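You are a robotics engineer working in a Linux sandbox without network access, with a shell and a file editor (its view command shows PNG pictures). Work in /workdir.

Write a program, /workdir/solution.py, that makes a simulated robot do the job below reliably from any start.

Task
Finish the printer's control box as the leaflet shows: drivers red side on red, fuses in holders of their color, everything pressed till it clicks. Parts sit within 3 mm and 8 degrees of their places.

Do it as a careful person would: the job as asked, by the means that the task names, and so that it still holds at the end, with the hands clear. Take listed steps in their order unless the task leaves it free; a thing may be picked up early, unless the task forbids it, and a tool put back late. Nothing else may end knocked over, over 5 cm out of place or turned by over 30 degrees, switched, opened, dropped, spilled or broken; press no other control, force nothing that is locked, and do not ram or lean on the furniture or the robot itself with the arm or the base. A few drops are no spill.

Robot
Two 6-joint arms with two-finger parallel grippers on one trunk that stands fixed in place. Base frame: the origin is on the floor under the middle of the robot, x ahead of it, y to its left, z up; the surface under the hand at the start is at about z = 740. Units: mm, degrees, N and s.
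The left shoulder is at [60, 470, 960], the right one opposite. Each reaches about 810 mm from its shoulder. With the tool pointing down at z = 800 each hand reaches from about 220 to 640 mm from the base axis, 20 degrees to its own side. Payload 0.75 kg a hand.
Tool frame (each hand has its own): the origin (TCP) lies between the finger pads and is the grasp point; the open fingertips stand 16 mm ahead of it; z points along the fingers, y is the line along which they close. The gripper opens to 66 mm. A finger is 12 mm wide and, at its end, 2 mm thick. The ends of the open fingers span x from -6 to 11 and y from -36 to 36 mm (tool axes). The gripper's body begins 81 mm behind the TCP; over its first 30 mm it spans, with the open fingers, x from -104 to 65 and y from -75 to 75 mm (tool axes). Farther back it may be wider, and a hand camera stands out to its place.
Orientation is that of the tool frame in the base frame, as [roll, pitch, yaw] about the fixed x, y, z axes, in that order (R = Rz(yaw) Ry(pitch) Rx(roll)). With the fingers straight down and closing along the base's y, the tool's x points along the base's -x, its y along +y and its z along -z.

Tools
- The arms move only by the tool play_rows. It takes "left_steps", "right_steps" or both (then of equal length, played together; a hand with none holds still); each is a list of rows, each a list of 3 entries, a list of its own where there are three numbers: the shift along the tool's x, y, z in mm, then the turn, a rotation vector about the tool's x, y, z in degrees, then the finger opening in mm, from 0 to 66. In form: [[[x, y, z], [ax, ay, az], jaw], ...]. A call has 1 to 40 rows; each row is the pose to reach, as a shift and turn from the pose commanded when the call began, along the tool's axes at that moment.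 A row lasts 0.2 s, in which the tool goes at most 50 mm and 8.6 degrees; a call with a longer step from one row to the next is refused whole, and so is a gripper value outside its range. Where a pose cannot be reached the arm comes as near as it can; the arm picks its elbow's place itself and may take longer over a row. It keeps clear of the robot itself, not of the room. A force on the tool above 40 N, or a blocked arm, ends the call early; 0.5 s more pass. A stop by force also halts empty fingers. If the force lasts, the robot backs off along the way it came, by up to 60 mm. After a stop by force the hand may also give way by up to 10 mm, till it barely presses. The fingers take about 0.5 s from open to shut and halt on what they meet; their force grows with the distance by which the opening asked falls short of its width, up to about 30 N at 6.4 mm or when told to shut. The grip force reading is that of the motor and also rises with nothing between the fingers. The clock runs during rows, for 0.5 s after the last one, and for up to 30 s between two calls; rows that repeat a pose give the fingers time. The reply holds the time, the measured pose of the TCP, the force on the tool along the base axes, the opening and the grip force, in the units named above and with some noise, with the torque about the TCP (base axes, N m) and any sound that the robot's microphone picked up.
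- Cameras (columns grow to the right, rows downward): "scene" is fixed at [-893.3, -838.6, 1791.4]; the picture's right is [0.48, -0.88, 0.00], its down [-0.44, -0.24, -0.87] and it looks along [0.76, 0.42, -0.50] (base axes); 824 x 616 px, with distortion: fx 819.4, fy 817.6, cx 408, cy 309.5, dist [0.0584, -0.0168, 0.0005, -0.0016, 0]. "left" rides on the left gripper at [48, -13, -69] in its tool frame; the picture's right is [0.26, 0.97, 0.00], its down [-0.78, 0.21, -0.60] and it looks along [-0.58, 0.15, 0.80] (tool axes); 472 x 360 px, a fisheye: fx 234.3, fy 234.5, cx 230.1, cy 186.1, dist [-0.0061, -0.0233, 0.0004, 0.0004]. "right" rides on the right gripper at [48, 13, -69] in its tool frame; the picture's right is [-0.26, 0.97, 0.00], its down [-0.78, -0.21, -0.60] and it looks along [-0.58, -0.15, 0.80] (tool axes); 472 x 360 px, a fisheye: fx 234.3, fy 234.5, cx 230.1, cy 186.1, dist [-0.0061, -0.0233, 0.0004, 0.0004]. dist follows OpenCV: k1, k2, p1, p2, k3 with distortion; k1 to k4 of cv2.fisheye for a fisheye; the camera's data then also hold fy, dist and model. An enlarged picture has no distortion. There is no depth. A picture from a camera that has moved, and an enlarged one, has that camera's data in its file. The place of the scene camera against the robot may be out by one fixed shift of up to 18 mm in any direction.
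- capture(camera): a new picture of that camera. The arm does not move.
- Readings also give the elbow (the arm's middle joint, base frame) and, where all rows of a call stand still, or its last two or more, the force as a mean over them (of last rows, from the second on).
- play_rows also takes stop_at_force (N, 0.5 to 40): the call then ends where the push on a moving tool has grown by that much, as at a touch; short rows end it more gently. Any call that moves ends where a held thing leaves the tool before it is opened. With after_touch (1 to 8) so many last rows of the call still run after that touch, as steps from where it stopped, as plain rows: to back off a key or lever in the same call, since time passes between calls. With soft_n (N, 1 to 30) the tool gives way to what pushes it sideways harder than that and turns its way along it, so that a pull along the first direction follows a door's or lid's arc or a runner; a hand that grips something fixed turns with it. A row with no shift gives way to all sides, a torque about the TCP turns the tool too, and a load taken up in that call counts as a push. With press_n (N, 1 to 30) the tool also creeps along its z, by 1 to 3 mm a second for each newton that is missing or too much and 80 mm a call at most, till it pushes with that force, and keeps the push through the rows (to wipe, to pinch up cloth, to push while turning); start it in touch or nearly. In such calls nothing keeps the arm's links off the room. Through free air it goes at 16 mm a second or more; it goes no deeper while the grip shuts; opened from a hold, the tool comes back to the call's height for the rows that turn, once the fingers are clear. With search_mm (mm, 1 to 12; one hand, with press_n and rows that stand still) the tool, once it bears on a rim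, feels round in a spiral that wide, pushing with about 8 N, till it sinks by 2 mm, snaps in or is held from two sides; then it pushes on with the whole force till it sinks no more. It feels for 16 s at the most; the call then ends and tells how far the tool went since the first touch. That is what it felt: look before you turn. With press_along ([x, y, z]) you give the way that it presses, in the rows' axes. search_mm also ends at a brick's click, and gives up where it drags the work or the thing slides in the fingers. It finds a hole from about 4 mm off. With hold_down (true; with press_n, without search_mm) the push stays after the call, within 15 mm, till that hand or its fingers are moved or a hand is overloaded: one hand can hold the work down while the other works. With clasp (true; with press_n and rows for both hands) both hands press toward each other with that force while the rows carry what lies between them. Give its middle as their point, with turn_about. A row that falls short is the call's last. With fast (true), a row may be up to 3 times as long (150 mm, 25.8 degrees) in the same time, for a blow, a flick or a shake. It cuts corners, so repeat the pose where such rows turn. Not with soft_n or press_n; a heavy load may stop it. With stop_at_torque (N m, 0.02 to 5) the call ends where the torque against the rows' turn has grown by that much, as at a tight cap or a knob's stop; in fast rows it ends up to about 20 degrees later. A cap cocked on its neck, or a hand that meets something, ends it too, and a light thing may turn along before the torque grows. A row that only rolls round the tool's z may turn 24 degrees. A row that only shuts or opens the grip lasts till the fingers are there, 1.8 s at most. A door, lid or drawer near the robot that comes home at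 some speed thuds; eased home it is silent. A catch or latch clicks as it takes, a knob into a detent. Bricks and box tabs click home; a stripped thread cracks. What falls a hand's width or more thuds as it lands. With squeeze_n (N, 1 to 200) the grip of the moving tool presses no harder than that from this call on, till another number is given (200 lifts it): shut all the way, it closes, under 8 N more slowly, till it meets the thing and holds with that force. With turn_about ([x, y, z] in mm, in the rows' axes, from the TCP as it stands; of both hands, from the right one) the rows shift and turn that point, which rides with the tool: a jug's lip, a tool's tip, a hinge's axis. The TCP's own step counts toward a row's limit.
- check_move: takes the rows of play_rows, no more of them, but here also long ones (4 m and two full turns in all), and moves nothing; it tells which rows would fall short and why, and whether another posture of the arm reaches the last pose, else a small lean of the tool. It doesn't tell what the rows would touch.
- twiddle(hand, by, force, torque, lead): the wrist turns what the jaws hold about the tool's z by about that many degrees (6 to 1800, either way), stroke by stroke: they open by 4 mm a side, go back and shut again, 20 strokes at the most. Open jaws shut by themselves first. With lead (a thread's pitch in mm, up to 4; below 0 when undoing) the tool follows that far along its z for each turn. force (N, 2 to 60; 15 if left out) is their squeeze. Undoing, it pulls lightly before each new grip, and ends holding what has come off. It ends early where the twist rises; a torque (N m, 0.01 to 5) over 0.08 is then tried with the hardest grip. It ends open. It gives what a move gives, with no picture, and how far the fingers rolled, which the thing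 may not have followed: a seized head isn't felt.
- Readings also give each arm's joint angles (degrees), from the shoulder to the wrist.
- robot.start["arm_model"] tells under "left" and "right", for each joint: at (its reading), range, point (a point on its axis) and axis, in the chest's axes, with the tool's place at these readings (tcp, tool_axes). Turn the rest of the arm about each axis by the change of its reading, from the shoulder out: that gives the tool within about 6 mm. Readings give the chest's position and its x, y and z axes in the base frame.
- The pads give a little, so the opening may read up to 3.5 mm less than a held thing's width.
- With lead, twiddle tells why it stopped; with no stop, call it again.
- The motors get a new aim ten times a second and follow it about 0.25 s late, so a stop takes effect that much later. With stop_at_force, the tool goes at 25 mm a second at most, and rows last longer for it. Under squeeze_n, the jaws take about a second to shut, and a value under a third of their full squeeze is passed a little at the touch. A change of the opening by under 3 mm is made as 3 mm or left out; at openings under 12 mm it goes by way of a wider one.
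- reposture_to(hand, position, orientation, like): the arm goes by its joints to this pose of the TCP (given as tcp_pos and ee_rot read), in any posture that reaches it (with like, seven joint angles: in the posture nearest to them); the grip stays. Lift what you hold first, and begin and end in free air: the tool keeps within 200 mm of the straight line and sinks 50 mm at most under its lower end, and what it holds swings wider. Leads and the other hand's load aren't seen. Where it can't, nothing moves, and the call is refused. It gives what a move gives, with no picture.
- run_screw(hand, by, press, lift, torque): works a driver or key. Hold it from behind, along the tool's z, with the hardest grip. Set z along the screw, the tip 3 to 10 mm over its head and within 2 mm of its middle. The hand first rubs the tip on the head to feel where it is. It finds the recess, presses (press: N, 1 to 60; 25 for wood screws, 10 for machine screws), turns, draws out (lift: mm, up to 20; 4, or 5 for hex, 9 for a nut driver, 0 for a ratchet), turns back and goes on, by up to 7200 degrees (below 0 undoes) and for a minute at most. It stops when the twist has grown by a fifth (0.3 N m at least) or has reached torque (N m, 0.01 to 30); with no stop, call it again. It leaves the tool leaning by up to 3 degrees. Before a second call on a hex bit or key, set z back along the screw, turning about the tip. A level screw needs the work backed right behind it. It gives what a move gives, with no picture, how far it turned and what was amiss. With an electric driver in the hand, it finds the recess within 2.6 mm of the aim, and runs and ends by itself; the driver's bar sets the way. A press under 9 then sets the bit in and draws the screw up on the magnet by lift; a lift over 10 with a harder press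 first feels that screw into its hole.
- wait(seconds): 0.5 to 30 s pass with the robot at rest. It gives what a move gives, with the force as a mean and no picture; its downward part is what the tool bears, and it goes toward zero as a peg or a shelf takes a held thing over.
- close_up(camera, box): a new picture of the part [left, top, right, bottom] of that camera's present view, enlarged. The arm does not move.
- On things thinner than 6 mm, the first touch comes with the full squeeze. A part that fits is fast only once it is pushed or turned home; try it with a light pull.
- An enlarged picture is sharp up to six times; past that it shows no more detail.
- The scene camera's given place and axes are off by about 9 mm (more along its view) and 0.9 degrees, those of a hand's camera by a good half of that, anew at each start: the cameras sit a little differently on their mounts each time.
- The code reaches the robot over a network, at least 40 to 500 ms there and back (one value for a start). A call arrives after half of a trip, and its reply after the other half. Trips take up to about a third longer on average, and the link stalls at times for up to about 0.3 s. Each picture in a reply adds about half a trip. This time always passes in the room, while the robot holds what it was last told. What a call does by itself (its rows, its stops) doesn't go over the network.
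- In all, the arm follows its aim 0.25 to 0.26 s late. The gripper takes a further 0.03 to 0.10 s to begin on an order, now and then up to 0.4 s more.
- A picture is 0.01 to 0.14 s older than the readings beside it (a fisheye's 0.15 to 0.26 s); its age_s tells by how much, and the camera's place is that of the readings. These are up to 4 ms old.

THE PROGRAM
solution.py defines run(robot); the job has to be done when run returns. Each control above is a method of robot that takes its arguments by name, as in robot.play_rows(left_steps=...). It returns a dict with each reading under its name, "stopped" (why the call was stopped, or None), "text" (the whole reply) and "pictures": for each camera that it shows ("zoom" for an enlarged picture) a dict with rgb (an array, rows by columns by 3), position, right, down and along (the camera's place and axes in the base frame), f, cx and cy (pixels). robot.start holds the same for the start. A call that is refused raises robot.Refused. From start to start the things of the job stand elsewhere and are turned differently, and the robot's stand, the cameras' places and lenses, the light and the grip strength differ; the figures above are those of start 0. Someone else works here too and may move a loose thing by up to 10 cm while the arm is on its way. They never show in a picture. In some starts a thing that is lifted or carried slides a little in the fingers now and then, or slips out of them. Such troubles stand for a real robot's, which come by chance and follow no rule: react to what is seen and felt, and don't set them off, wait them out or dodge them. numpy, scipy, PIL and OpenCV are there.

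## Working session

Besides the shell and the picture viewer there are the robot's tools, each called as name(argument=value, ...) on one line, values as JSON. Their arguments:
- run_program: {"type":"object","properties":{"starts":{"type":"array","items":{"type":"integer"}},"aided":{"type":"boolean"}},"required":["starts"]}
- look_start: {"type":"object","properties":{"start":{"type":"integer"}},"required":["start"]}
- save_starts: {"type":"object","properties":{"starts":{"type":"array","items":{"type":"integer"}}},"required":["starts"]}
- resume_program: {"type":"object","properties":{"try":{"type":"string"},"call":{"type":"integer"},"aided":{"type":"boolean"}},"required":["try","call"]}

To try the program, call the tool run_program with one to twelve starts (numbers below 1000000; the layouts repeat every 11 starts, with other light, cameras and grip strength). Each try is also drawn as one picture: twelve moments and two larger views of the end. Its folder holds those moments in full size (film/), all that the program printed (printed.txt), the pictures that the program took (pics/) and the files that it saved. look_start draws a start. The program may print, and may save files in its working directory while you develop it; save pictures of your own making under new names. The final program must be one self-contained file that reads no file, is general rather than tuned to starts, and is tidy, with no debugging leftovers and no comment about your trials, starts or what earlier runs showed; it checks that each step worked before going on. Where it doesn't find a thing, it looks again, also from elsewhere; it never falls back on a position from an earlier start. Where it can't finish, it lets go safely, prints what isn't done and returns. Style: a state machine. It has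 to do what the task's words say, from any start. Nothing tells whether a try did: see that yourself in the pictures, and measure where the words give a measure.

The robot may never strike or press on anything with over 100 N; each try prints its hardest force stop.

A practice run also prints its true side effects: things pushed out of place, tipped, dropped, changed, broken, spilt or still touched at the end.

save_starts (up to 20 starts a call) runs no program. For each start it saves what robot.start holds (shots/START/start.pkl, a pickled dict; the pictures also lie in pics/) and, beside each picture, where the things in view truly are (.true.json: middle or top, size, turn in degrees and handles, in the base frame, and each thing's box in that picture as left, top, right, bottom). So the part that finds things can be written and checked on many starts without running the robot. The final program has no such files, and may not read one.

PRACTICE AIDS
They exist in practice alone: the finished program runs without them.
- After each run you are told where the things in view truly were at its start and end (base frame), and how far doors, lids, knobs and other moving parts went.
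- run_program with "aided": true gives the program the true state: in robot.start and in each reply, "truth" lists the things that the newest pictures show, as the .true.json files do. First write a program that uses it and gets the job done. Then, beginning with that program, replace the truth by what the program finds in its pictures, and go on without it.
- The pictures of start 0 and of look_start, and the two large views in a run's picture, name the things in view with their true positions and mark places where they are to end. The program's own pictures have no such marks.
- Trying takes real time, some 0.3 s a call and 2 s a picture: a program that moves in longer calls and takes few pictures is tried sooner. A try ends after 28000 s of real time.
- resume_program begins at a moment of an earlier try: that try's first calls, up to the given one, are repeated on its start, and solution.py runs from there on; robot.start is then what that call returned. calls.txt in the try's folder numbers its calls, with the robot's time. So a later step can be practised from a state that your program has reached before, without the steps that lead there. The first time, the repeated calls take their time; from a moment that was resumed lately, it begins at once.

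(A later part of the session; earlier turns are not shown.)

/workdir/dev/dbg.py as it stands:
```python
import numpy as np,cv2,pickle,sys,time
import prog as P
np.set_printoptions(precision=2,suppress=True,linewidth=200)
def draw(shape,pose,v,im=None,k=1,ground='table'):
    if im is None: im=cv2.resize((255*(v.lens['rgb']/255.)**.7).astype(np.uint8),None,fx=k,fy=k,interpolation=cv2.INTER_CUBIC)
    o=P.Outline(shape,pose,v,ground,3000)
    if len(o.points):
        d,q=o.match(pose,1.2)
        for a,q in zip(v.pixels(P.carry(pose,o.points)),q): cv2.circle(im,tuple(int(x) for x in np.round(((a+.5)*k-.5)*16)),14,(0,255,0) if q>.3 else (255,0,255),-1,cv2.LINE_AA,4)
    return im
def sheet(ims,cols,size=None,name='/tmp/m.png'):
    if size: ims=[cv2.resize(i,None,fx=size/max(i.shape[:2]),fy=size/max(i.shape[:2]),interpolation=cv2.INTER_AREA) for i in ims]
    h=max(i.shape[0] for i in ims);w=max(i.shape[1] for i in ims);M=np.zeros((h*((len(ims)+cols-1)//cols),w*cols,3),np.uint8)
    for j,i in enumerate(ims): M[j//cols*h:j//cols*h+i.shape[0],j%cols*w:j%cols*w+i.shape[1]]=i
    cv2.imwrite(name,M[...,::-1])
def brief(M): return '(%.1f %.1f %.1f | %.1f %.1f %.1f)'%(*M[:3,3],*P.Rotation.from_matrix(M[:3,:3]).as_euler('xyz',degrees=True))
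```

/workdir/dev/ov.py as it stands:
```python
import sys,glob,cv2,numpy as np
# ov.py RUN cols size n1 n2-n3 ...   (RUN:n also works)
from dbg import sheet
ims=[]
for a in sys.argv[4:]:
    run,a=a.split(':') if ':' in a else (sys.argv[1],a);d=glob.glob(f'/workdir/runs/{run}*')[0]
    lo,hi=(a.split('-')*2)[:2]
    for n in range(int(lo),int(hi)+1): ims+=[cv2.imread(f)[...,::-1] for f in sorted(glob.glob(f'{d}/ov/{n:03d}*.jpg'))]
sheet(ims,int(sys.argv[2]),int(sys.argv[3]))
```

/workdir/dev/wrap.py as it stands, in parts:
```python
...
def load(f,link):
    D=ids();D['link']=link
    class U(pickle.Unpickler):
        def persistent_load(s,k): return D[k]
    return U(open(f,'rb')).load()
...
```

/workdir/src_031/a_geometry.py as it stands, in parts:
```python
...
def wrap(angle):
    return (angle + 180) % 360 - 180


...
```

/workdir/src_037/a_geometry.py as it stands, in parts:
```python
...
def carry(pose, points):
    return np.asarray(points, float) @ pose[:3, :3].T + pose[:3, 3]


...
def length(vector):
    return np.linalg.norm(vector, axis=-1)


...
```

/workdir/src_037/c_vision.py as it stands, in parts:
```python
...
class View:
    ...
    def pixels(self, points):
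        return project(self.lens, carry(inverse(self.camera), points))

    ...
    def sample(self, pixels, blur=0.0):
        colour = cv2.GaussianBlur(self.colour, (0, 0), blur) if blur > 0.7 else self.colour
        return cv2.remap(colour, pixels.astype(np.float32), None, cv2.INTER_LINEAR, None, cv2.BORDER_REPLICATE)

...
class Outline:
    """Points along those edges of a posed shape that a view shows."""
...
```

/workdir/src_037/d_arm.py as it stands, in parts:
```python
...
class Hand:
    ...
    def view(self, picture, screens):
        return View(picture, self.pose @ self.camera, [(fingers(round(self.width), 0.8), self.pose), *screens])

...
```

View /tmp/m.png

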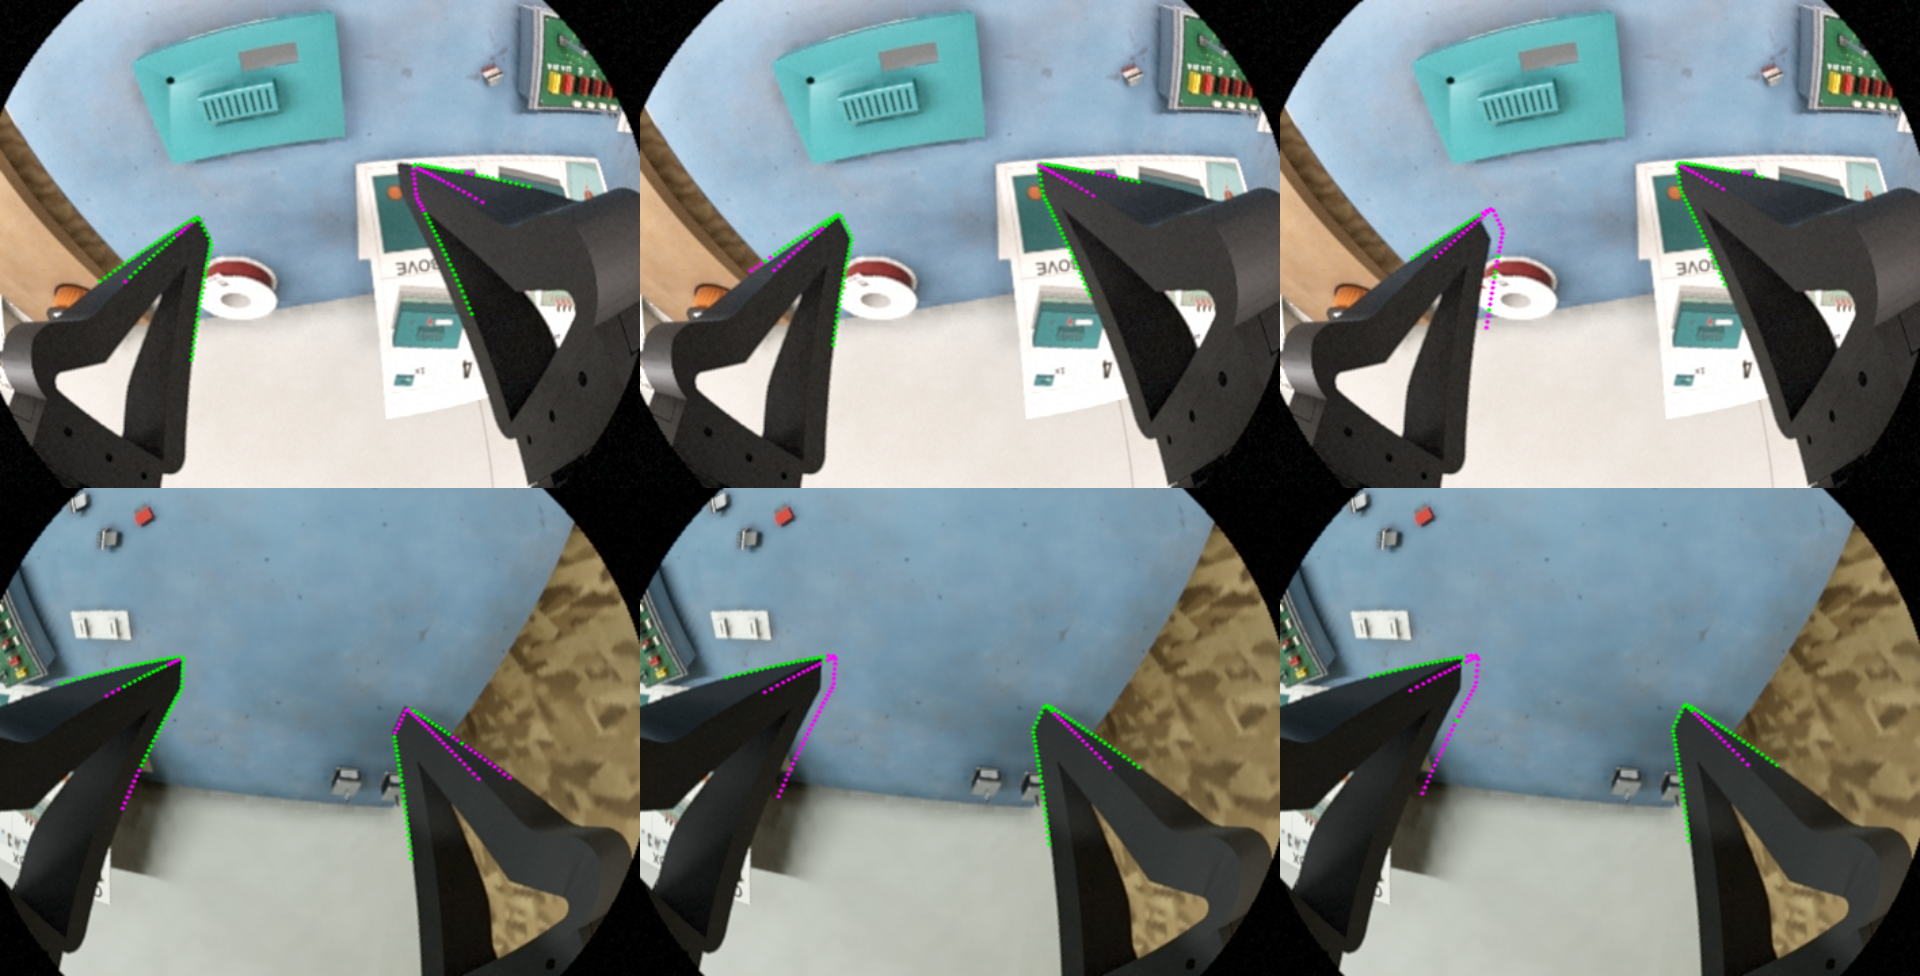

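```bash
cd /workdir/dev; cat > t_cal.py <<'E'
import glob,time,numpy as np,prog as P,wrap,dbg,sys
rows=[]
for f in sorted(glob.glob('../runs/03[67]_start*/rec/00[123].pkl')):
    fn,who,a,k,r=wrap.load(f,None)
    if who!='calibrate_camera': continue
    sh,prior,g,views,spread=a;view=views[0];t=time.time()
    tried=sorted([P.fit(sh,s,views,(8,8,8,.6,.6,.6),(10,6,3.5,2,1.2,1.2),"any",prior,250) for s in g],key=lambda o:-o[1])
    out=[]
    for T,s in tried:
        if all(P.length(T[:3,3]-U[:3,3])>2 for U,_ in out): out.append((T,s))
    def con(T):
        o=P.Outline(sh,T,view,'any',400);px=view.pixels(P.carry(T,o.points))
        c=view.sample(px[:,None]+np.array([-3,3])[:,None]*o.normal[:,None])[...,0]
        st=np.log((c[:,1]+10)/(c[:,0]+10))*o.sign[:,0]
        return st[o.weight>.5].clip(-1,1).mean()
    print(f[12:19],f[-5],'old %.2f'%r[1],'d %.1f'%P.length(out[0][0][:3,3]-r[0][:3,3]),P.gap(np.eye(4),out[0][0])[3:].round(1),' | '.join('%.2f %.2f'%(s,con(T)) for T,s in out[:3]))
E
OMP_NUM_THREADS=1 python3 t_cal.py
```

```text
start33 1 old 0.81 d 0.0 [ 0.   0.1 -0. ] 0.80 0.92 | 0.42 0.50 | 0.33 0.29
start33 2 old 0.82 d 0.1 [ 0.1  0.1 -0.1] 0.82 0.99 | 0.66 0.84
start34 1 old 0.78 d 0.1 [ 0.2  0.1 -0.2] 0.80 0.93 | 0.34 0.38 | 0.28 0.31
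start34 2 old 0.81 d 0.1 [0.  0.2 0.1] 0.81 0.94 | 0.56 0.67 | 0.46 0.57
start35 1 old 0.75 d 0.3 [-0.1 -0.   0.4] 0.80 0.93
start35 2 old 0.77 d 0.1 [-0.1 -0.2  0.1] 0.77 0.86 | 0.67 0.83 | 0.46 0.41
start36 1 old 0.76 d 0.2 [ 0.2 -0.1 -0.2] 0.80 0.92 | 0.38 0.32 | 0.31 0.25
start36 2 old 0.84 d 0.1 [-0.   0.1 -0.1] 0.84 0.99 | 0.41 0.57 | 0.26 0.19
start37 1 old 0.81 d 0.1 [-0.1 -0.1  0.2] 0.80 0.94 | 0.49 0.58 | 0.39 0.45
start37 2 old 0.79 d 0.2 [-0.2  0.1  0.3] 0.82 0.96
start38 1 old 0.82 d 0.1 [ 0.  -0.3  0.1] 0.83 0.97 | 0.44 0.52 | 0.42 0.51
start38 2 old 0.77 d 0.2 [-0.   0.  -0.4] 0.81 0.94 | 0.69 0.79 | 0.42 0.60
start39 1 old 0.78 d 0.1 [ 0.1 -0.2 -0.1] 0.79 0.93 | 0.55 0.68 | 0.23 0.31
start39 2 old 0.80 d 0.1 [-0.2  0.1  0.1] 0.82 0.96
start40 1 old 0.77 d 0.1 [-0.1  0.1  0.2] 0.80 0.94
start40 2 old 0.82 d 0.1 [-0.   0.1 -0.2] 0.83 0.93 | 0.44 0.61 | 0.43 0.78
start41 1 old 0.81 d 0.1 [ 0.1  0.  -0.1] 0.82 0.97
start41 2 old 0.77 d 0.2 [-0.2  0.   0.2] 0.79 0.95
start42 1 old 0.79 d 0.0 [ 0.1 -0.1  0. ] 0.80 0.91 | 0.24 0.28 | 0.19 0.25
start42 2 old 0.79 d 0.2 [ 0.2 -0.2 -0.2] 0.81 0.92 | 0.65 0.80 | 0.18 0.17
start43 1 old 0.56 d 0.8 [ 0.5 -0.1 -0.6] 0.74 0.85 | 0.52 0.58 | 0.31 0.36
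start43 2 old 0.63 d 0.6 [ 0.5 -0.  -0.6] 0.81 0.95 | 0.54 0.62
start43 3 old 0.81 d 0.1 [-0.1 -0.   0.1] 0.81 0.93
start44 1 old 0.76 d 0.2 [ 0.1 -0.1 -0.3] 0.80 0.90
start44 2 old 0.81 d 0.1 [-0.  -0.3 -0.1] 0.81 0.98
start45 1 old 0.78 d 0.1 [-0.1 -0.1  0.3] 0.80 0.92 | 0.55 0.57 | 0.38 0.47
start45 2 old 0.76 d 0.1 [ 0.  -0.1 -0.3] 0.78 0.95 | 0.58 0.79 | 0.57 0.66
start46 1 old 0.77 d 0.2 [-0.2 -0.   0.3] 0.81 0.94 | 0.60 0.73 | 0.38 0.43
start46 2 old 0.67 d 7.6 [ 0.4  0.1 -0.7] 0.78 0.90 | 0.67 0.80
start47 1 old 0.76 d 0.2 [ 0.1 -0.1 -0.3] 0.79 0.89 | 0.35 0.36 | 0.26 0.28
start47 2 old 0.82 d 0.1 [-0.2 -0.2 -0.1] 0.82 0.98
start48 1 old 0.78 d 0.2 [ 0.2  0.2 -0.2] 0.82 0.96 | 0.61 0.80 | 0.39 0.49
start48 2 old 0.78 d 0.2 [ 0.2 -0.2 -0.3] 0.80 0.96 | 0.64 0.79
start49 1 old 0.73 d 0.3 [-0.2  0.1  0.4] 0.81 0.97 | 0.50 0.63 | 0.44 0.50
start49 2 old 0.78 d 0.1 [-0.1  0.1  0.2] 0.79 0.93 | 0.56 0.62 | 0.53 0.61
start50 1 old 0.75 d 0.2 [-0.2  0.1  0.3] 0.78 0.92 | 0.53 0.60 | 0.38 0.39
start50 2 old 0.80 d 0.1 [-0.1  0.   0.2] 0.81 0.95 | 0.65 0.80 | 0.39 0.40
start51 1 old 0.78 d 0.0 [-0.   0.1  0. ] 0.78 0.98 | 0.39 0.49
start51 2 old 0.79 d 0.1 [-0.   0.1 -0.2] 0.80 0.93
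start52 1 old 0.77 d 0.2 [ 0.2 -0.2 -0.3] 0.81 0.98
start52 2 old 0.78 d 0.1 [ 0.1  0.1 -0.1] 0.79 0.94 | 0.63 0.77
start53 1 old 0.78 d 0.1 [0.  0.  0.2] 0.78 0.94 | 0.48 0.60 | 0.20 0.20
start53 2 old 0.82 d 0.1 [-0.1  0.2  0.1] 0.83 0.96 | 0.39 0.48 | 0.27 0.29
start54 1 old 0.78 d 0.0 [ 0. -0. -0.] 0.78 0.89 | 0.35 0.53 | 0.22 0.19
start54 2 old 0.79 d 0.2 [-0.2  0.   0.3] 0.82 0.94 | 0.27 0.28
```

```bash
cd /workdir; grep -v "glide\|line_up\|push" runs/037_start46/log.txt | sed -n '/^PICK c213/,$p' | cut -c1-130 | grep -n "RELEASE\|INJECT\|TRUE\|!!" | head -70
```

```text
9:!! hand_over: the right hand closed to 14.5 mm, not 9.0 mm
11:!! recover: reposture_to was refused: it found no way there; nothing moved
19:!! hand_over: the right hand closed to 14.5 mm, not 9.0 mm
21:!! recover: reposture_to was refused: it found no way there; nothing moved
45:   INJECT drop driver [-0.1 -2.6] z 34
46:   TRUE stepper driver [ 447. -132.  798.] yaw -99.0 tilt 0
47:!! align: the right hand has lost the driver
57:!! pick: the driver is not where it was
61:   TRUE stepper driver [292. 196. 747.] yaw 141.0 tilt 104
69:   TRUE stepper driver [288. 200. 780.] yaw 142.0 tilt 103
73:   TRUE stepper driver [348. 108. 810.] yaw 78.0 tilt 51
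75:   TRUE stepper driver [350. 108. 810.] yaw 79.0 tilt 51
76:   TRUE stepper driver [350. 108. 809.] yaw 79.0 tilt 50
78:   TRUE stepper driver [349. 108. 807.] yaw 79.0 tilt 49
82:   TRUE stepper driver [ 453. -126.  846.] yaw -98.0 tilt 1
83:   TRUE stepper driver [ 453. -126.  845.] yaw -98.0 tilt 1
124:RELEASE c381 t875 real1711
140:!! hand_over: the right hand closed to 14.5 mm, not 9.0 mm
142:!! recover: reposture_to was refused: it found no way there; nothing moved
150:!! hand_over: the right hand closed to 14.5 mm, not 9.0 mm
152:!! recover: reposture_to was refused: it found no way there; nothing moved
158:!! recover: the right hand stopped: out of reach
160:!! recover: reposture_to was refused: it found no way there; nothing moved
162:!! recover: reposture_to was refused: it found no way there; nothing moved
181:!! hand_over: the right hand closed to 14.7 mm, not 9.0 mm
183:!! recover: reposture_to was refused: it found no way there; nothing moved
189:!! recover: the right hand stopped: out of reach
191:!! recover: reposture_to was refused: it found no way there; nothing moved
199:!! hand_over: the right hand closed to 14.5 mm, not 9.0 mm
201:!! recover: reposture_to was refused: it found no way there; nothing moved
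223:!! offer: the right hand has lost the driver
249:!! pick: the right hand closed to 14.5 mm, not 9.0 mm
257:!! pick: the right hand closed to 14.7 mm, not 9.0 mm
265:!! pick: the right hand closed to 14.7 mm, not 9.0 mm
273:!! pick: the right hand closed to 14.5 mm, not 9.0 mm
281:!! pick: the right hand closed to 19.1 mm, not 14.0 mm
312:RELEASE c642 t1474 real2825
333:   INJECT drop red fuse [ 4.1 -2.2] z 24
334:   TRUE red fuse [ 406. -222.  796.] yaw 80.0 tilt 180
335:!! align: the right hand has lost the red fuse
347:   TRUE red fuse [ 406. -223.  796.] yaw 81.0 tilt 180
348:   TRUE red fuse [ 405. -224.  796.] yaw 81.0 tilt 180
350:   TRUE red fuse [ 400. -229.  824.] yaw 80.0 tilt 179
354:   TRUE red fuse [ 432. -224.  849.] yaw 80.0 tilt 174
370:!! press: the red fuse did not click
391:!! press: the red fuse did not click
403:!! align: the red fuse can't be made out
415:!! align: the red fuse can't be made out
448:!! press: the red fuse did not click
496:!! align: the red fuse can't be lined up
525:!! press: the red fuse did not click
550:!! press: the red fuse did not click
564:!! pick: the red fuse can't be gripped as it lies
610:!! hand_over: the right hand closed to 16.0 mm, not 5.9 mm
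```

```bash
cd /workdir; grep -v "glide\|line_up\|push" runs/037_start46/log.txt | sed -n '/^PICK c213/,$p' | cut -c1-130 | sed -n '224,250p;274,290p;333,356p'
```

```text
RECOVER c524 t1211 real2337
CHOOSE c528 t1216 real2344
SEARCH c528 t1216 real2344
CHOOSE c528 t1216 real2345
PLAN c528 t1216 real2345
   plan left pass driver (628.1 120.0 743.5 | 179.9 24.0 132.7) tilt 24 skew 12 w 20.4 38.4 slide None
PICK c528 t1216 real2346
   #112 c531 inspect DRIVER 0.65 (626.1 119.3 750.1 | -179.2 -76.8 120.0)
   close_on c536 left miss [-0.3  2.5 -0.7 -0.4  0.  -0.3] w 19.5 F [0.2 1.  1.8] op 38
   #113 c538 measure_hold DRIVER 0.31 (621.4 126.1 763.6 | 2.7 -59.8 -49.9)
   measure_hold (-1.5 -0.0 -4.9 | 178.0 79.2 178.3) w 19.5
HAND_OVER c538 t1244 real2384
   #114 c542 hand_over DRIVER 0.53 (424.9 120.6 774.0 | -12.5 -34.2 78.4)
   close_on c549 right miss [-0.3 -4.1 -1.9  0.8  0.  -0. ] w 8.2 F [-2.1 -3.2  5.9] op 25
   #115 c552 measure_hold DRIVER 0.54 (430.2 128.1 764.5 | -14.9 -32.2 78.6)
   measure_hold (5.4 -2.4 18.7 | 177.5 -2.1 -90.4) w 8.2
SET_DOWN c552 t1284 real2465
   #116 c555 measure_hold DRIVER 0.69 (305.2 -97.6 777.4 | -0.6 -0.3 -41.4)
   measure_hold (5.3 -2.5 18.7 | 177.6 -1.9 -90.6) w 8.0
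CHOOSE c560 t1310 real2514
PLAN c560 t1310 real2514
   plan right fit driver (307.9 -95.6 757.0 | -179.8 0.4 -131.7) tilt 0 skew 0 w 9 23.0 slide None
PICK c560 t1310 real2517
   #117 c562 inspect DRIVER 0.73 (308.8 -95.7 747.9 | 0.5 -0.6 -41.8)
   close_on failed c568 right miss [-0.2 -0.1 -0.1  0.1  0.1 -0. ] w 14.5 F [1.1 1.5 2.3] op 23
!! pick: the right hand closed to 14.5 mm, not 9.0 mm
RECOVER c568 t1329 real2543
RECOVER c598 t1382 real2631
CHOOSE c603 t1389 real2641
PLAN c603 t1389 real2641
   plan right fit driver (317.1 -101.7 756.7 | -179.3 -0.4 -40.0) tilt 1 skew 0 w 14 28.0 slide None
PICK c603 t1389 real2643
   #121 c605 inspect DRIVER 0.65 (317.9 -103.9 747.8 | 0.1 -0.6 -39.0)
   close_on failed c608 right miss [-0.8  0.8 -0.2 -0.4 -0.   0.2] w 19.1 F [-1.6 -1.7  1.8] op 28
!! pick: the right hand closed to 19.1 mm, not 14.0 mm
RECOVER c608 t1403 real2663
CHOOSE c613 t1411 real2676
PLAN c613 t1411 real2676
   plan right fit driver (317.8 -103.8 756.3 | -179.4 0.1 -129.0) tilt 1 skew 0 w 9 16.0 slide None
PICK c613 t1411 real2679
   #122 c615 inspect DRIVER 0.74 (320.8 -101.0 748.7 | 0.8 -0.4 -38.3)
   close_on c618 right miss [ 1.5 -0.1 -0.9  0.   0.1 -0.1] w 8.2 F [-1.  -1.9  3.3] op 16
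   #123 c620 measure_hold DRIVER 0.63 (318.8 -108.4 776.1 | -1.4 -0.5 -38.1)
   measure_hold (-1.8 -3.1 10.3 | 179.5 0.2 -90.3) w 8.0
   INJECT drop red fuse [ 4.1 -2.2] z 24
   TRUE red fuse [ 406. -222.  796.] yaw 80.0 tilt 180
!! align: the right hand has lost the red fuse
RECOVER c680 t1571 real3007
CHOOSE c684 t1576 real3015
SEARCH c684 t1576 real3015
   #145 c687 inspect BOX+ 0.78 (423.8 -176.4 740.1 | -0.1 -0.2 -99.5)
   #146 c688 identify FUSEr 0.66 (407.9 -222.3 789.2 | 2.4 2.4 -100.1)
   #147 c688 identify FUSEr 0.66 (407.5 -223.0 790.4 | 3.5 -0.3 -100.5)
CHOOSE c688 t1585 real3044
PLAN c688 t1585 real3044
   plan right fit red fuse (407.7 -222.4 793.2 | 177.6 2.4 169.8) tilt 3 skew 0 w 5.9 19.9 slide None
PICK c688 t1585 real3044
   #148 c690 inspect FUSEr 0.64 (409.3 -221.9 788.4 | 4.7 2.0 -99.7)
   TRUE red fuse [ 406. -223.  796.] yaw 81.0 tilt 180
   TRUE red fuse [ 405. -224.  796.] yaw 81.0 tilt 180
   close_on c697 right miss [ 0.5 -0.7 -2.4 -0.1 -0.   0.5] w 4.8 F [0.3 0.  7.4] op 20
   TRUE red fuse [ 400. -229.  824.] yaw 80.0 tilt 179
   #149 c699 measure_hold FUSEr 0.41 (403.7 -228.7 818.5 | 2.2 4.0 -98.7)
   measure_hold (-1.0 -2.3 4.8 | 178.4 -2.9 -91.6) w 4.8
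OFFER c699 t1613 real3098
   TRUE red fuse [ 432. -224.  849.] yaw 80.0 tilt 174
   #150 c702 inspect BOX+ 0.67 (422.3 -175.3 741.9 | 0.1 -0.1 -99.4)
ALIGN c702 t1622 real3123
```

```bash
cd /workdir; grep -v "glide\|line_up\|push" runs/037_start46/log.txt | sed -n '/^PICK c213/,$p' | cut -c1-130 | sed -n '45,68p;206,223p' ; cat runs/037_start46/*.txt 2>/dev/null | grep -i "stepper driver" | tail -3; ls runs/037_start46
```

```text
   INJECT drop driver [-0.1 -2.6] z 34
   TRUE stepper driver [ 447. -132.  798.] yaw -99.0 tilt 0
!! align: the right hand has lost the driver
RECOVER c293 t674 real1305
CHOOSE c297 t679 real1310
SEARCH c297 t679 real1310
CHOOSE c297 t679 real1311
PLAN c297 t679 real1311
   plan left pass driver (356.1 158.4 743.2 | 179.7 8.0 138.8) tilt 8 skew 0 w 20.4 34.4 slide None
PICK c297 t679 real1311
   #56 c300 inspect DRIVER -0.30 (357.2 157.6 750.5 | 178.7 -77.0 139.9)
   #57 c300 identify DRIVER -0.29 (346.4 170.6 750.9 | 103.9 -0.3 -107.5)
!! pick: the driver is not where it was
RECOVER c300 t689 real1324
CHOOSE c304 t696 real1331
SEARCH c304 t696 real1331
   TRUE stepper driver [292. 196. 747.] yaw 141.0 tilt 104
   #58 c307 identify DRIVER 0.84 (298.5 193.8 750.6 | 179.6 -76.2 140.9)
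CHOOSE c307 t699 real1339
PLAN c307 t699 real1339
   plan left pass driver (296.7 195.2 743.1 | 179.9 0.0 140.5) tilt 0 skew 0 w 20.4 34.4 slide None
PICK c307 t699 real1339
   #59 c309 inspect DRIVER 0.82 (298.7 191.9 750.8 | -179.8 -76.6 140.3)
   close_on c313 left miss [ 1.9  0.1  1.4  0.2  0.3 -0.1] w 19.5 F [ 0.6 -0.9  2.8] op 34
SET_DOWN c496 t1123 real2171
   #107 c499 measure_hold DRIVER 0.54 (450.6 121.4 775.3 | 180.0 -77.9 134.6)
   measure_hold (-3.3 0.4 -6.2 | 7.8 79.1 9.3) w 19.5
CHOOSE c504 t1150 real2227
PLAN c504 t1150 real2227
   plan left pass driver (451.5 121.1 742.9 | 179.8 0.0 134.8) tilt 0 skew 0 w 20.4 34.4 slide None
PICK c504 t1150 real2227
   #108 c506 inspect DRIVER 0.82 (453.0 120.1 750.5 | 180.0 -76.4 135.1)
   close_on c510 left miss [ 0.4  0.1  0.5  0.2  0.2 -0.1] w 19.5 F [-1.4 -0.1  4.6] op 34
   #109 c512 measure_hold DRIVER 0.52 (448.5 125.7 774.6 | -178.5 -79.4 134.1)
   measure_hold (-2.4 0.4 -8.0 | -0.1 77.4 -0.4) w 19.5
HAND_OVER c512 t1164 real2253
   #110 c515 hand_over DRIVER 0.67 (361.7 153.2 819.6 | 15.0 -46.5 62.7)
   close_on c519 right miss [-1.6  0.7  0.5  0.4 -0.2  0.4] w 10.5 F [-2.9 -7.2  0.7] op 25
   #111 c522 measure_hold DRIVER -0.00 (366.5 148.3 819.2 | -28.7 -40.6 83.0)
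   measure_hold (1.6 0.1 8.0 | -179.8 0.4 89.6) w 0.0
OFFER c522 t1196 real2320
!! offer: the right hand has lost the driver
   TRUE stepper driver [349. 108. 807.] yaw 79.0 tilt 49
   TRUE stepper driver [ 453. -126.  846.] yaw -98.0 tilt 1
   TRUE stepper driver [ 453. -126.  845.] yaw -98.0 tilt 1
calls.txt
film
film.png
log.txt
marks
ov
pics
printed.txt
rec
solution.py
```

```bash
cd /workdir/dev; grep -n "#1[23][0-9] \|#14[0-9] " ../runs/037_start46/log.txt | cut -c1-60 | tr '\n' ';' | cut -c1-1500; python3 ov.py 037_start46 4 400 112-117 123 145-149
```

```text
483:   #120 c595 inspect DRIVER 0.76 (317.2 -101.7 748.2 | 0;493:   #121 c605 inspect DRIVER 0.65 (317.9 -103.9 747.8 | 0;503:   #122 c615 inspect DRIVER 0.74 (320.8 -101.0 748.7 | 0;507:   #123 c620 measure_hold DRIVER 0.63 (318.8 -108.4 776.;510:   #124 c623 inspect BOX+ 0.70 (423.0 -175.9 741.5 | 0.1;513:   #125 c626 sight_part BOX+ 0.59 (422.0 -175.0 742.4 | ;514:   #126 c626 sight_part BOX+ 0.67 (424.5 -177.2 740.2 | ;515:   #127 c626 fit DRIVER 0.65 (441.7 -201.8 812.4 | -1.5 ;518:   #128 c632 sight_part BOX+ 0.57 (422.1 -174.9 742.2 | ;519:   #129 c632 sight_part BOX+ 0.71 (424.2 -177.0 740.2 | ;520:   #130 c632 fit DRIVER 0.62 (441.7 -200.9 803.1 | -0.7 ;523:   #131 c635 sight_part BOX+ 0.58 (422.0 -174.5 742.5 | ;524:   #132 c635 sight_part BOX+ 0.72 (424.1 -177.1 740.1 | ;525:   #133 c635 fit DRIVER 0.62 (443.5 -201.7 803.7 | -0.1 ;528:   #134 c638 sight_part BOX+ 0.57 (421.6 -174.1 743.0 | ;529:   #135 c638 sight_part BOX+ 0.71 (424.4 -177.2 740.1 | ;530:   #136 c638 fit DRIVER 0.59 (443.4 -201.3 796.8 | -1.5 ;538:   #137 c646 sight_part BOX+ 0.62 (422.1 -175.0 742.4 | ;539:   #138 c646 sight_part BOX+ 0.69 (424.2 -176.9 740.2 | ;540:   #139 c646 fit DRIVER 0.66 (442.7 -201.4 795.4 | -0.7 ;546: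   #140 c649 inspect FUSEr 0.77 (618.5 266.5 741.6 | 37.;551:   #141 c659 measure_hold FUSEr 0.69 (612.4 269.2 762.7 ;554:   #142 c662 hand_over FUSEr 0.68 (419.8 134.9 778.0 | -;559:   #143 c672 measure_hold FUSEr 0.40 (419.6 137.2 771.1 ;562:   #144 c676 inspect BOX+ 0.66 (
```

View /tmp/m.png

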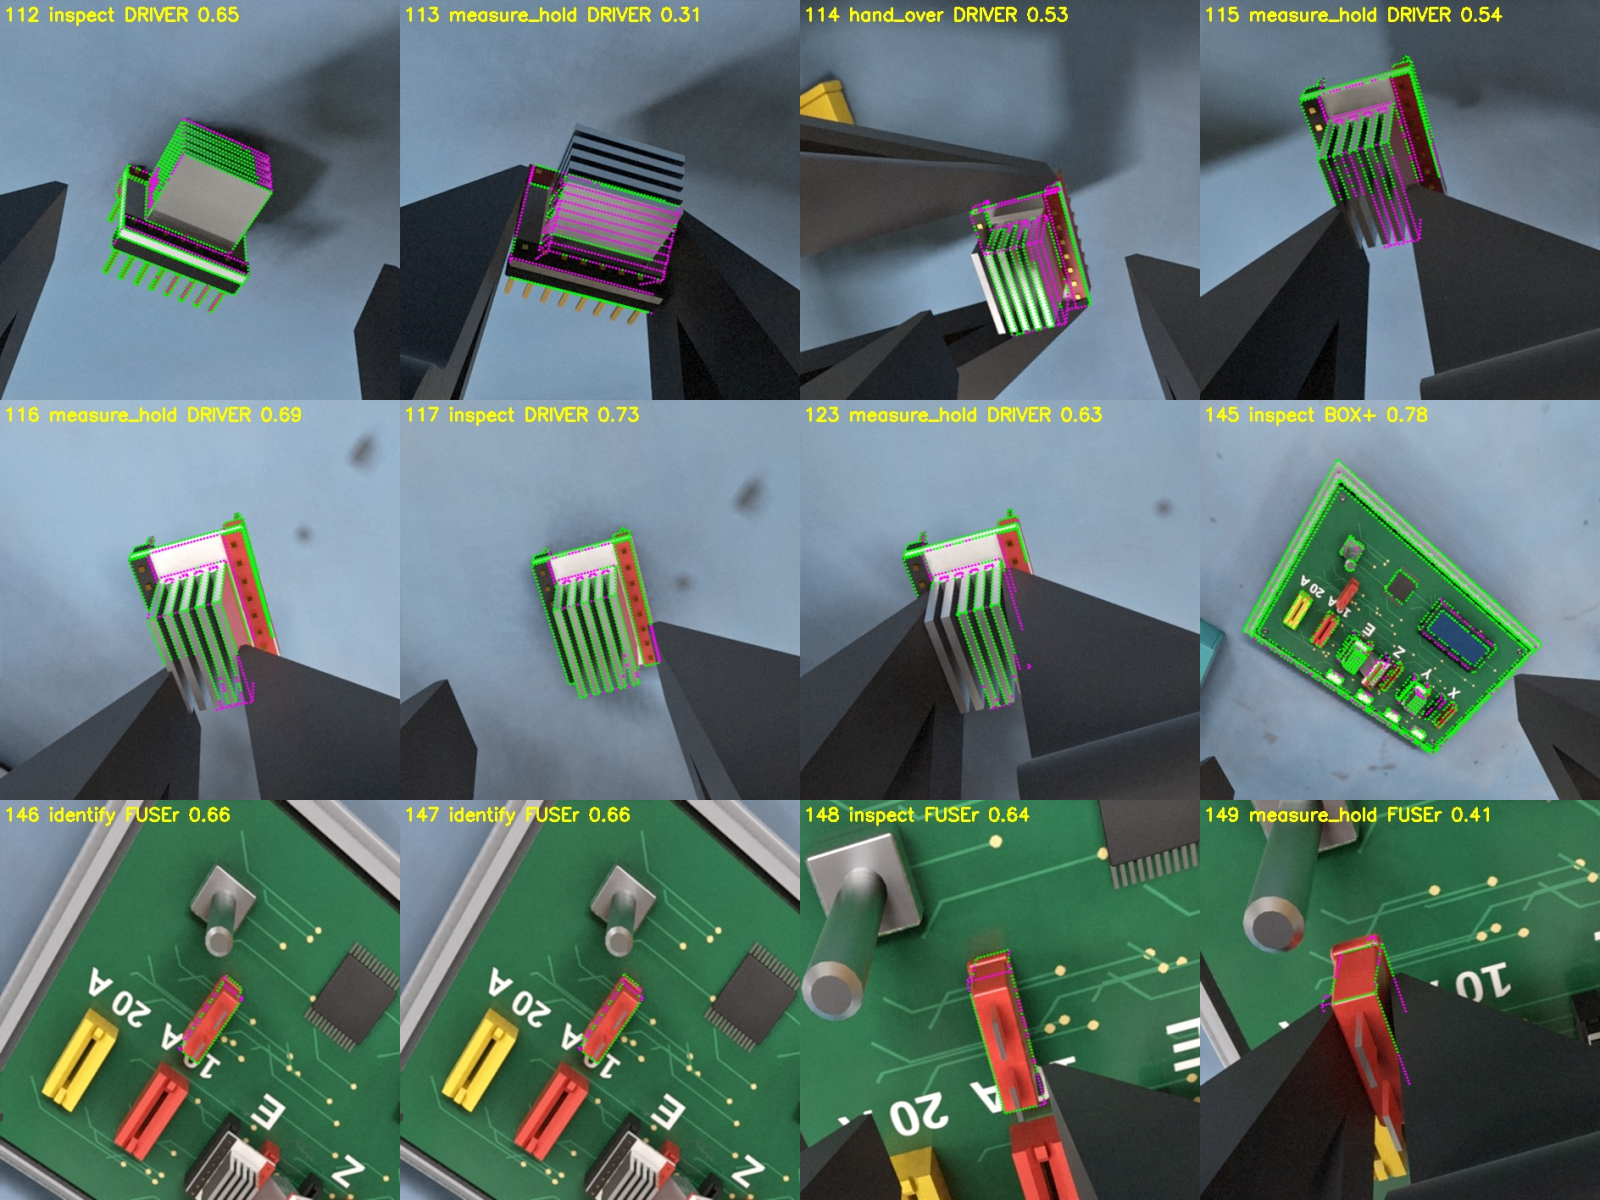

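```bash
cd /workdir/dev; grep -n "RELEASE" -B22 ../runs/037_start46/log.txt | grep -v "glide\|line_up\|push\|sight_part" | cut -c1-140 | head -40; python3 - <<'E'
import cv2,glob,numpy as np
a=cv2.imread('../runs/037_start46/ov/145.jpg');print(a.shape)
h,w=a.shape[:2];a=cv2.resize(a[int(h*.45):int(h*.95),int(w*.3):int(w*.8)],(700,700),interpolation=cv2.INTER_CUBIC)
f=sorted(glob.glob('../runs/037_start46/ov/139*'));b=[cv2.resize(cv2.imread(x),(700,700)) for x in f]
cv2.imwrite('/tmp/m.png',np.hstack([a]+b)[:, :2100])
E
```

```text
282-   #81 c363 fit DRIVER 0.49 (447.1 -145.9 803.5 | -0.0 0.1 -99.6)
283-   measure_seating c363 [ 0.9 -0.9  8.  -0.4  0.  -0.2] F [-0.9 -1.4  0.9] hold (-1.9 -3.6 11.0 | 178.2 -1.3 90.0)
287-   #84 c369 fit DRIVER 0.49 (447.5 -144.2 804.4 | 0.6 0.0 -99.1)
288-   measure_seating c369 [-0.9 -0.6  8.7  0.2 -0.1  0.3] F [1.5 0.9 1.1] hold (-1.9 -3.6 11.0 | 178.4 -1.2 89.8)
292-   #87 c375 fit DRIVER 0.49 (447.2 -145.2 804.1 | 0.4 -0.0 -99.5)
293-   measure_seating c375 [ 0.2 -0.8  8.5  0.1 -0.1 -0. ] F [ 1.3 -0.1  2.2] hold (-1.9 -3.5 11.1 | 178.4 -1.1 89.7)
297-   #90 c378 fit DRIVER 0.52 (447.8 -144.9 796.8 | 0.1 0.0 -99.6)
298-   measure_seating c378 [-0.2 -0.4  1.4 -0.4  0.  -0.1] F [ 0.2 -0.3  5.7] hold (-1.9 -3.5 11.0 | 177.9 -1.1 89.9)
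299-PRESS c378 t869 real1697
301-   c380 heard snap
303:RELEASE c381 t875 real1711
--
515-   #127 c626 fit DRIVER 0.65 (441.7 -201.8 812.4 | -1.5 0.1 -99.3)
516-   measure_seating c626 [ 0.5 -1.5 17.  -1.1  0.2  0.3] F [0.6 0.5 2.4] hold (-2.3 -3.2 11.7 | 178.1 0.0 -90.6)
520-   #130 c632 fit DRIVER 0.62 (441.7 -200.9 803.1 | -0.7 -0.3 -99.5)
521-   measure_seating c632 [-0.2 -1.2  7.7 -0.4 -0.2  0. ] F [1.5 1.  2.6] hold (-2.3 -3.3 11.8 | 177.9 0.4 -90.8)
525-   #133 c635 fit DRIVER 0.62 (443.5 -201.7 803.7 | -0.1 -0.3 -99.4)
526-   measure_seating c635 [ 0.1  0.8  8.4  0.2 -0.2  0.1] F [1.6 0.1 0.9] hold (-2.3 -3.4 12.1 | 178.0 0.6 -90.7)
530-   #136 c638 fit DRIVER 0.59 (443.4 -201.3 796.8 | -1.5 0.3 -99.2)
531-   measure_seating c638 [-0.4  0.3  1.6 -1.1  0.4  0.3] F [ 0.1 -0.2  2.5] hold (-2.2 -3.3 12.0 | 176.6 0.0 -90.9)
532-PRESS c638 t1466 real2807
535-   c641 heard snap
537:RELEASE c642 t1474 real2825
(472, 472, 3)
```

View /tmp/m.png

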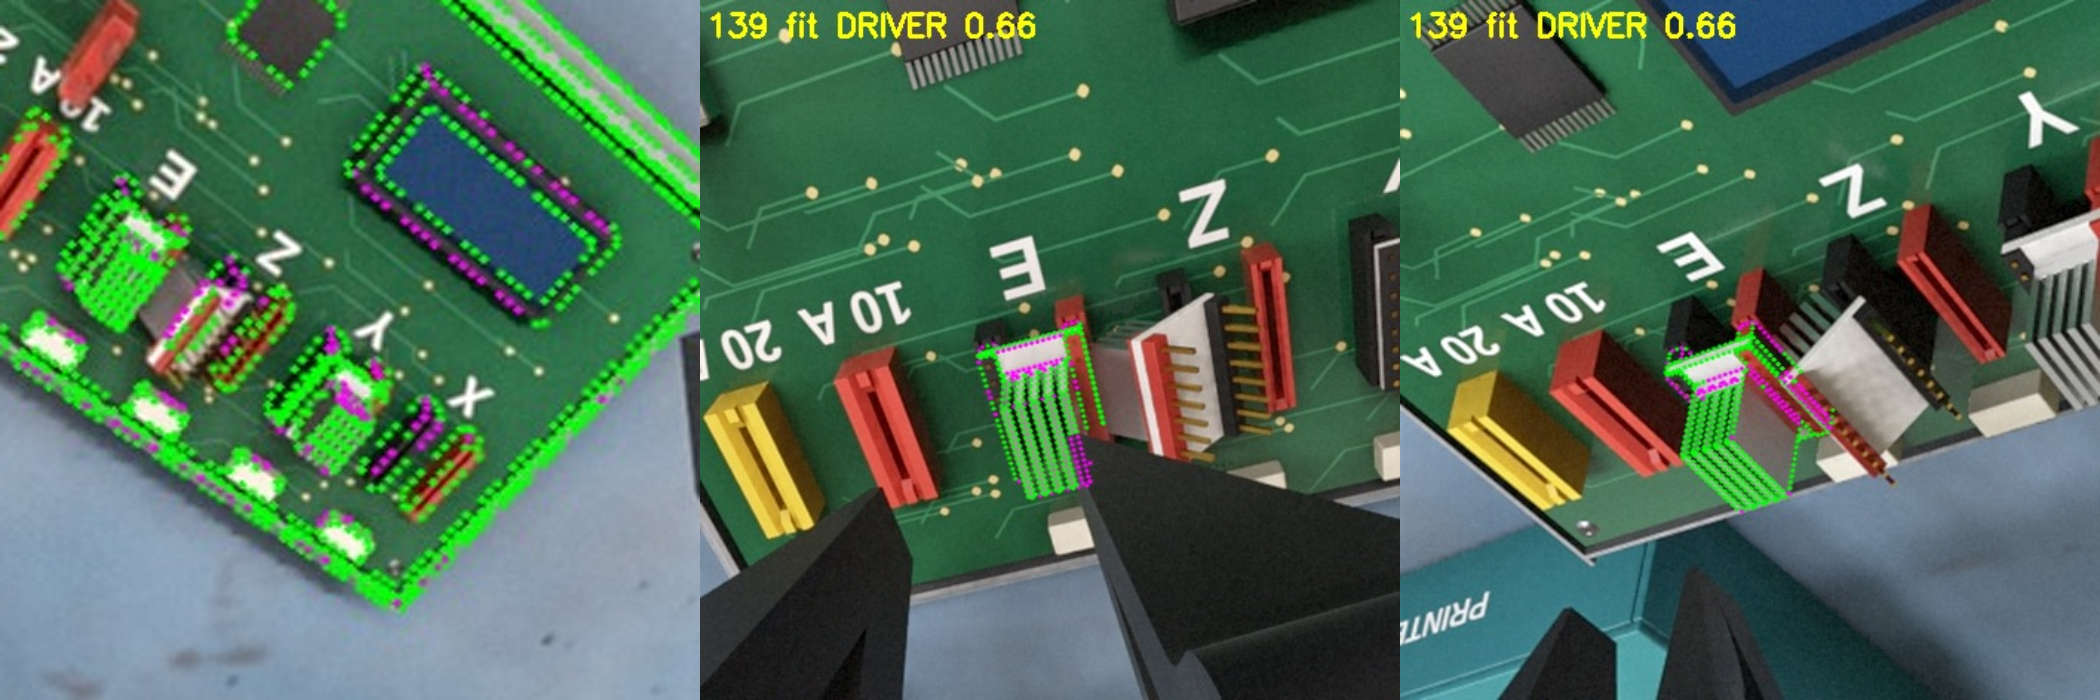

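```bash
cd /workdir; f(){ grep -v "glide\|line_up\|push\|sight_part\|^CHOOSE\|^RECOVER\|^PLAN\|^SEARCH" runs/037_start$1/log.txt | cut -c1-125 | sed 's/ real[0-9]*//; s/ F \[.*//' ; }; echo 45; f 45 | sed -n '/INJECT drop knob/,$p' | head -34; echo 49; f 49 | grep -n "INJECT\|^!!\|RELEASE" | tr '\n' ';' | cut -c1-1800
```

```text
45
   INJECT drop knob [-6.1 -0.2] z 29
   TRUE menu knob [318. -48. 831.] yaw 100.0 tilt 90
!! align: the right hand has lost the knob
   #205 c617 inspect BOX+ 0.81 (329.1 -108.7 740.6 | -0.6 -0.1 96.4)
   #206 c618 identify KNOB 0.79 (328.3 -49.4 829.1 | 89.8 -0.1 -79.9)
   plan left pass knob (319.4 -51.0 827.1 | 179.9 0.0 10.1) tilt 0 skew 0 w 24.4 31.4 slide None
PICK c618 t1618
   #207 c621 inspect KNOB 0.50 (326.0 -50.0 832.7 | 90.2 1.2 -80.3)
   #208 c621 identify KNOB 0.56 (308.4 -53.3 831.8 | 89.8 -0.5 99.6)
   #209 c621 identify KNOB 0.59 (325.7 -49.5 832.2 | -90.5 4.2 100.0)
   TRUE menu knob [319. -46. 830.] yaw -82.0 tilt 90
   TRUE menu knob [319. -48. 830.] yaw -81.0 tilt 90
   TRUE menu knob [322. -52. 830.] yaw -84.0 tilt 91
   close_on c629 left miss [ 2.7  2.7 -4.1 -1.3  0.3 -0.6] w 23.8
   TRUE menu knob [319. -47. 851.] yaw -76.0 tilt 89
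   #210 c631 measure_hold KNOB 0.51 (308.4 -51.3 851.1 | 90.2 -1.4 99.3)
   measure_hold (-10.1 0.5 1.8 | -82.1 0.4 -89.8) w 23.8
HAND_OVER c631 t1667
   TRUE menu knob [377. -24. 867.] yaw 89.0 tilt 109
   TRUE menu knob [475. -20. 793.] yaw 101.0 tilt 128
   #211 c635 hand_over KNOB 0.70 (474.0 -21.1 790.3 | 50.8 12.8 4.4)
   TRUE menu knob [476. -18. 791.] yaw 101.0 tilt 127
   close_on c638 right miss [-0.4  0.1  1.  -0.5 -0.2  0.3] w 23.4
   #212 c641 measure_hold KNOB 0.66 (475.1 -16.7 786.9 | 52.6 12.6 3.9)
   measure_hold (-1.7 -0.0 8.9 | -178.7 0.3 179.7) w 23.4
OFFER c641 t1703
   TRUE menu knob [476. -18. 790.] yaw 100.0 tilt 127
   TRUE menu knob [353. -43. 846.] yaw 160.0 tilt 176
   TRUE menu knob [351. -45. 844.] yaw 160.0 tilt 175
   #213 c645 inspect BOX+ 0.54 (328.1 -109.2 741.1 | -0.3 0.3 96.5)
ALIGN c645 t1724
   #216 c648 fit KNOB 0.65 (351.2 -45.1 835.4 | -1.9 0.8 57.1)
   measure_seating c648 [ 0.8  1.9 15.1 -1.7  1.1  0. ]
   #219 c651 fit KNOB 0.68 (352.8 -46.8 831.7 | -0.3 -0.3 56.0)
49
83:RELEASE c153 t355;100:   INJECT drop driver [0.4 1. ] z 14;102:!! align: the right hand has lost the driver;124:RELEASE c215 t522;149:RELEASE c258 t642;166:   INJECT drop driver [-1.3 -0.9] z 10;168:!! align: the right hand has lost the driver;188:RELEASE c327 t834;205:   INJECT drop red fuse [ 2.  -0.5] z 30;207:!! align: the right hand has lost the red fuse;252:RELEASE c424 t1097;253:   INJECT pop;270:!! audit: a red fuse has come loose;276:!! pick: the red fuse is not where it was;281:!! plan: no way to get at the red fuse;311:!! set_down: the right hand stopped: stopped in row 5 (right hand): the held thing left the tool; the commanded pose is now t;361:!! offer: the box is not where it was;415:!! align: the red fuse can't be lined up;437:!! press: the right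 hand stopped: stopped in row 3 (right hand): the force on the tool passed its limit at 47 N (the readings;451:!! press: the right hand stopped: stopped in row 2 (right hand): the force on the tool passed its limit at 47 N (the readings;461:!! pick: the red fuse can't be gripped as it lies;493:RELEASE c719 t1914;503:!! hand_over: the yellow fuse can't be handed over as it is held;507:!! hand_over: the yellow fuse can't be handed over as it is held;527:   INJECT drop yellow fuse [2.4 0.2] z 16;529:!! align: the right hand has lost the yellow fuse;552:!! press: the yellow fuse did not click;565:!! press: the yellow fuse did not click;573:!! align: the yellow fuse can't be made out;581:!! align: the yellow fuse can't be made out;614:!! press: the yellow fuse did not click;635:!! press: the yellow fuse did not click;648:!! press: the yellow fuse did not click;
```

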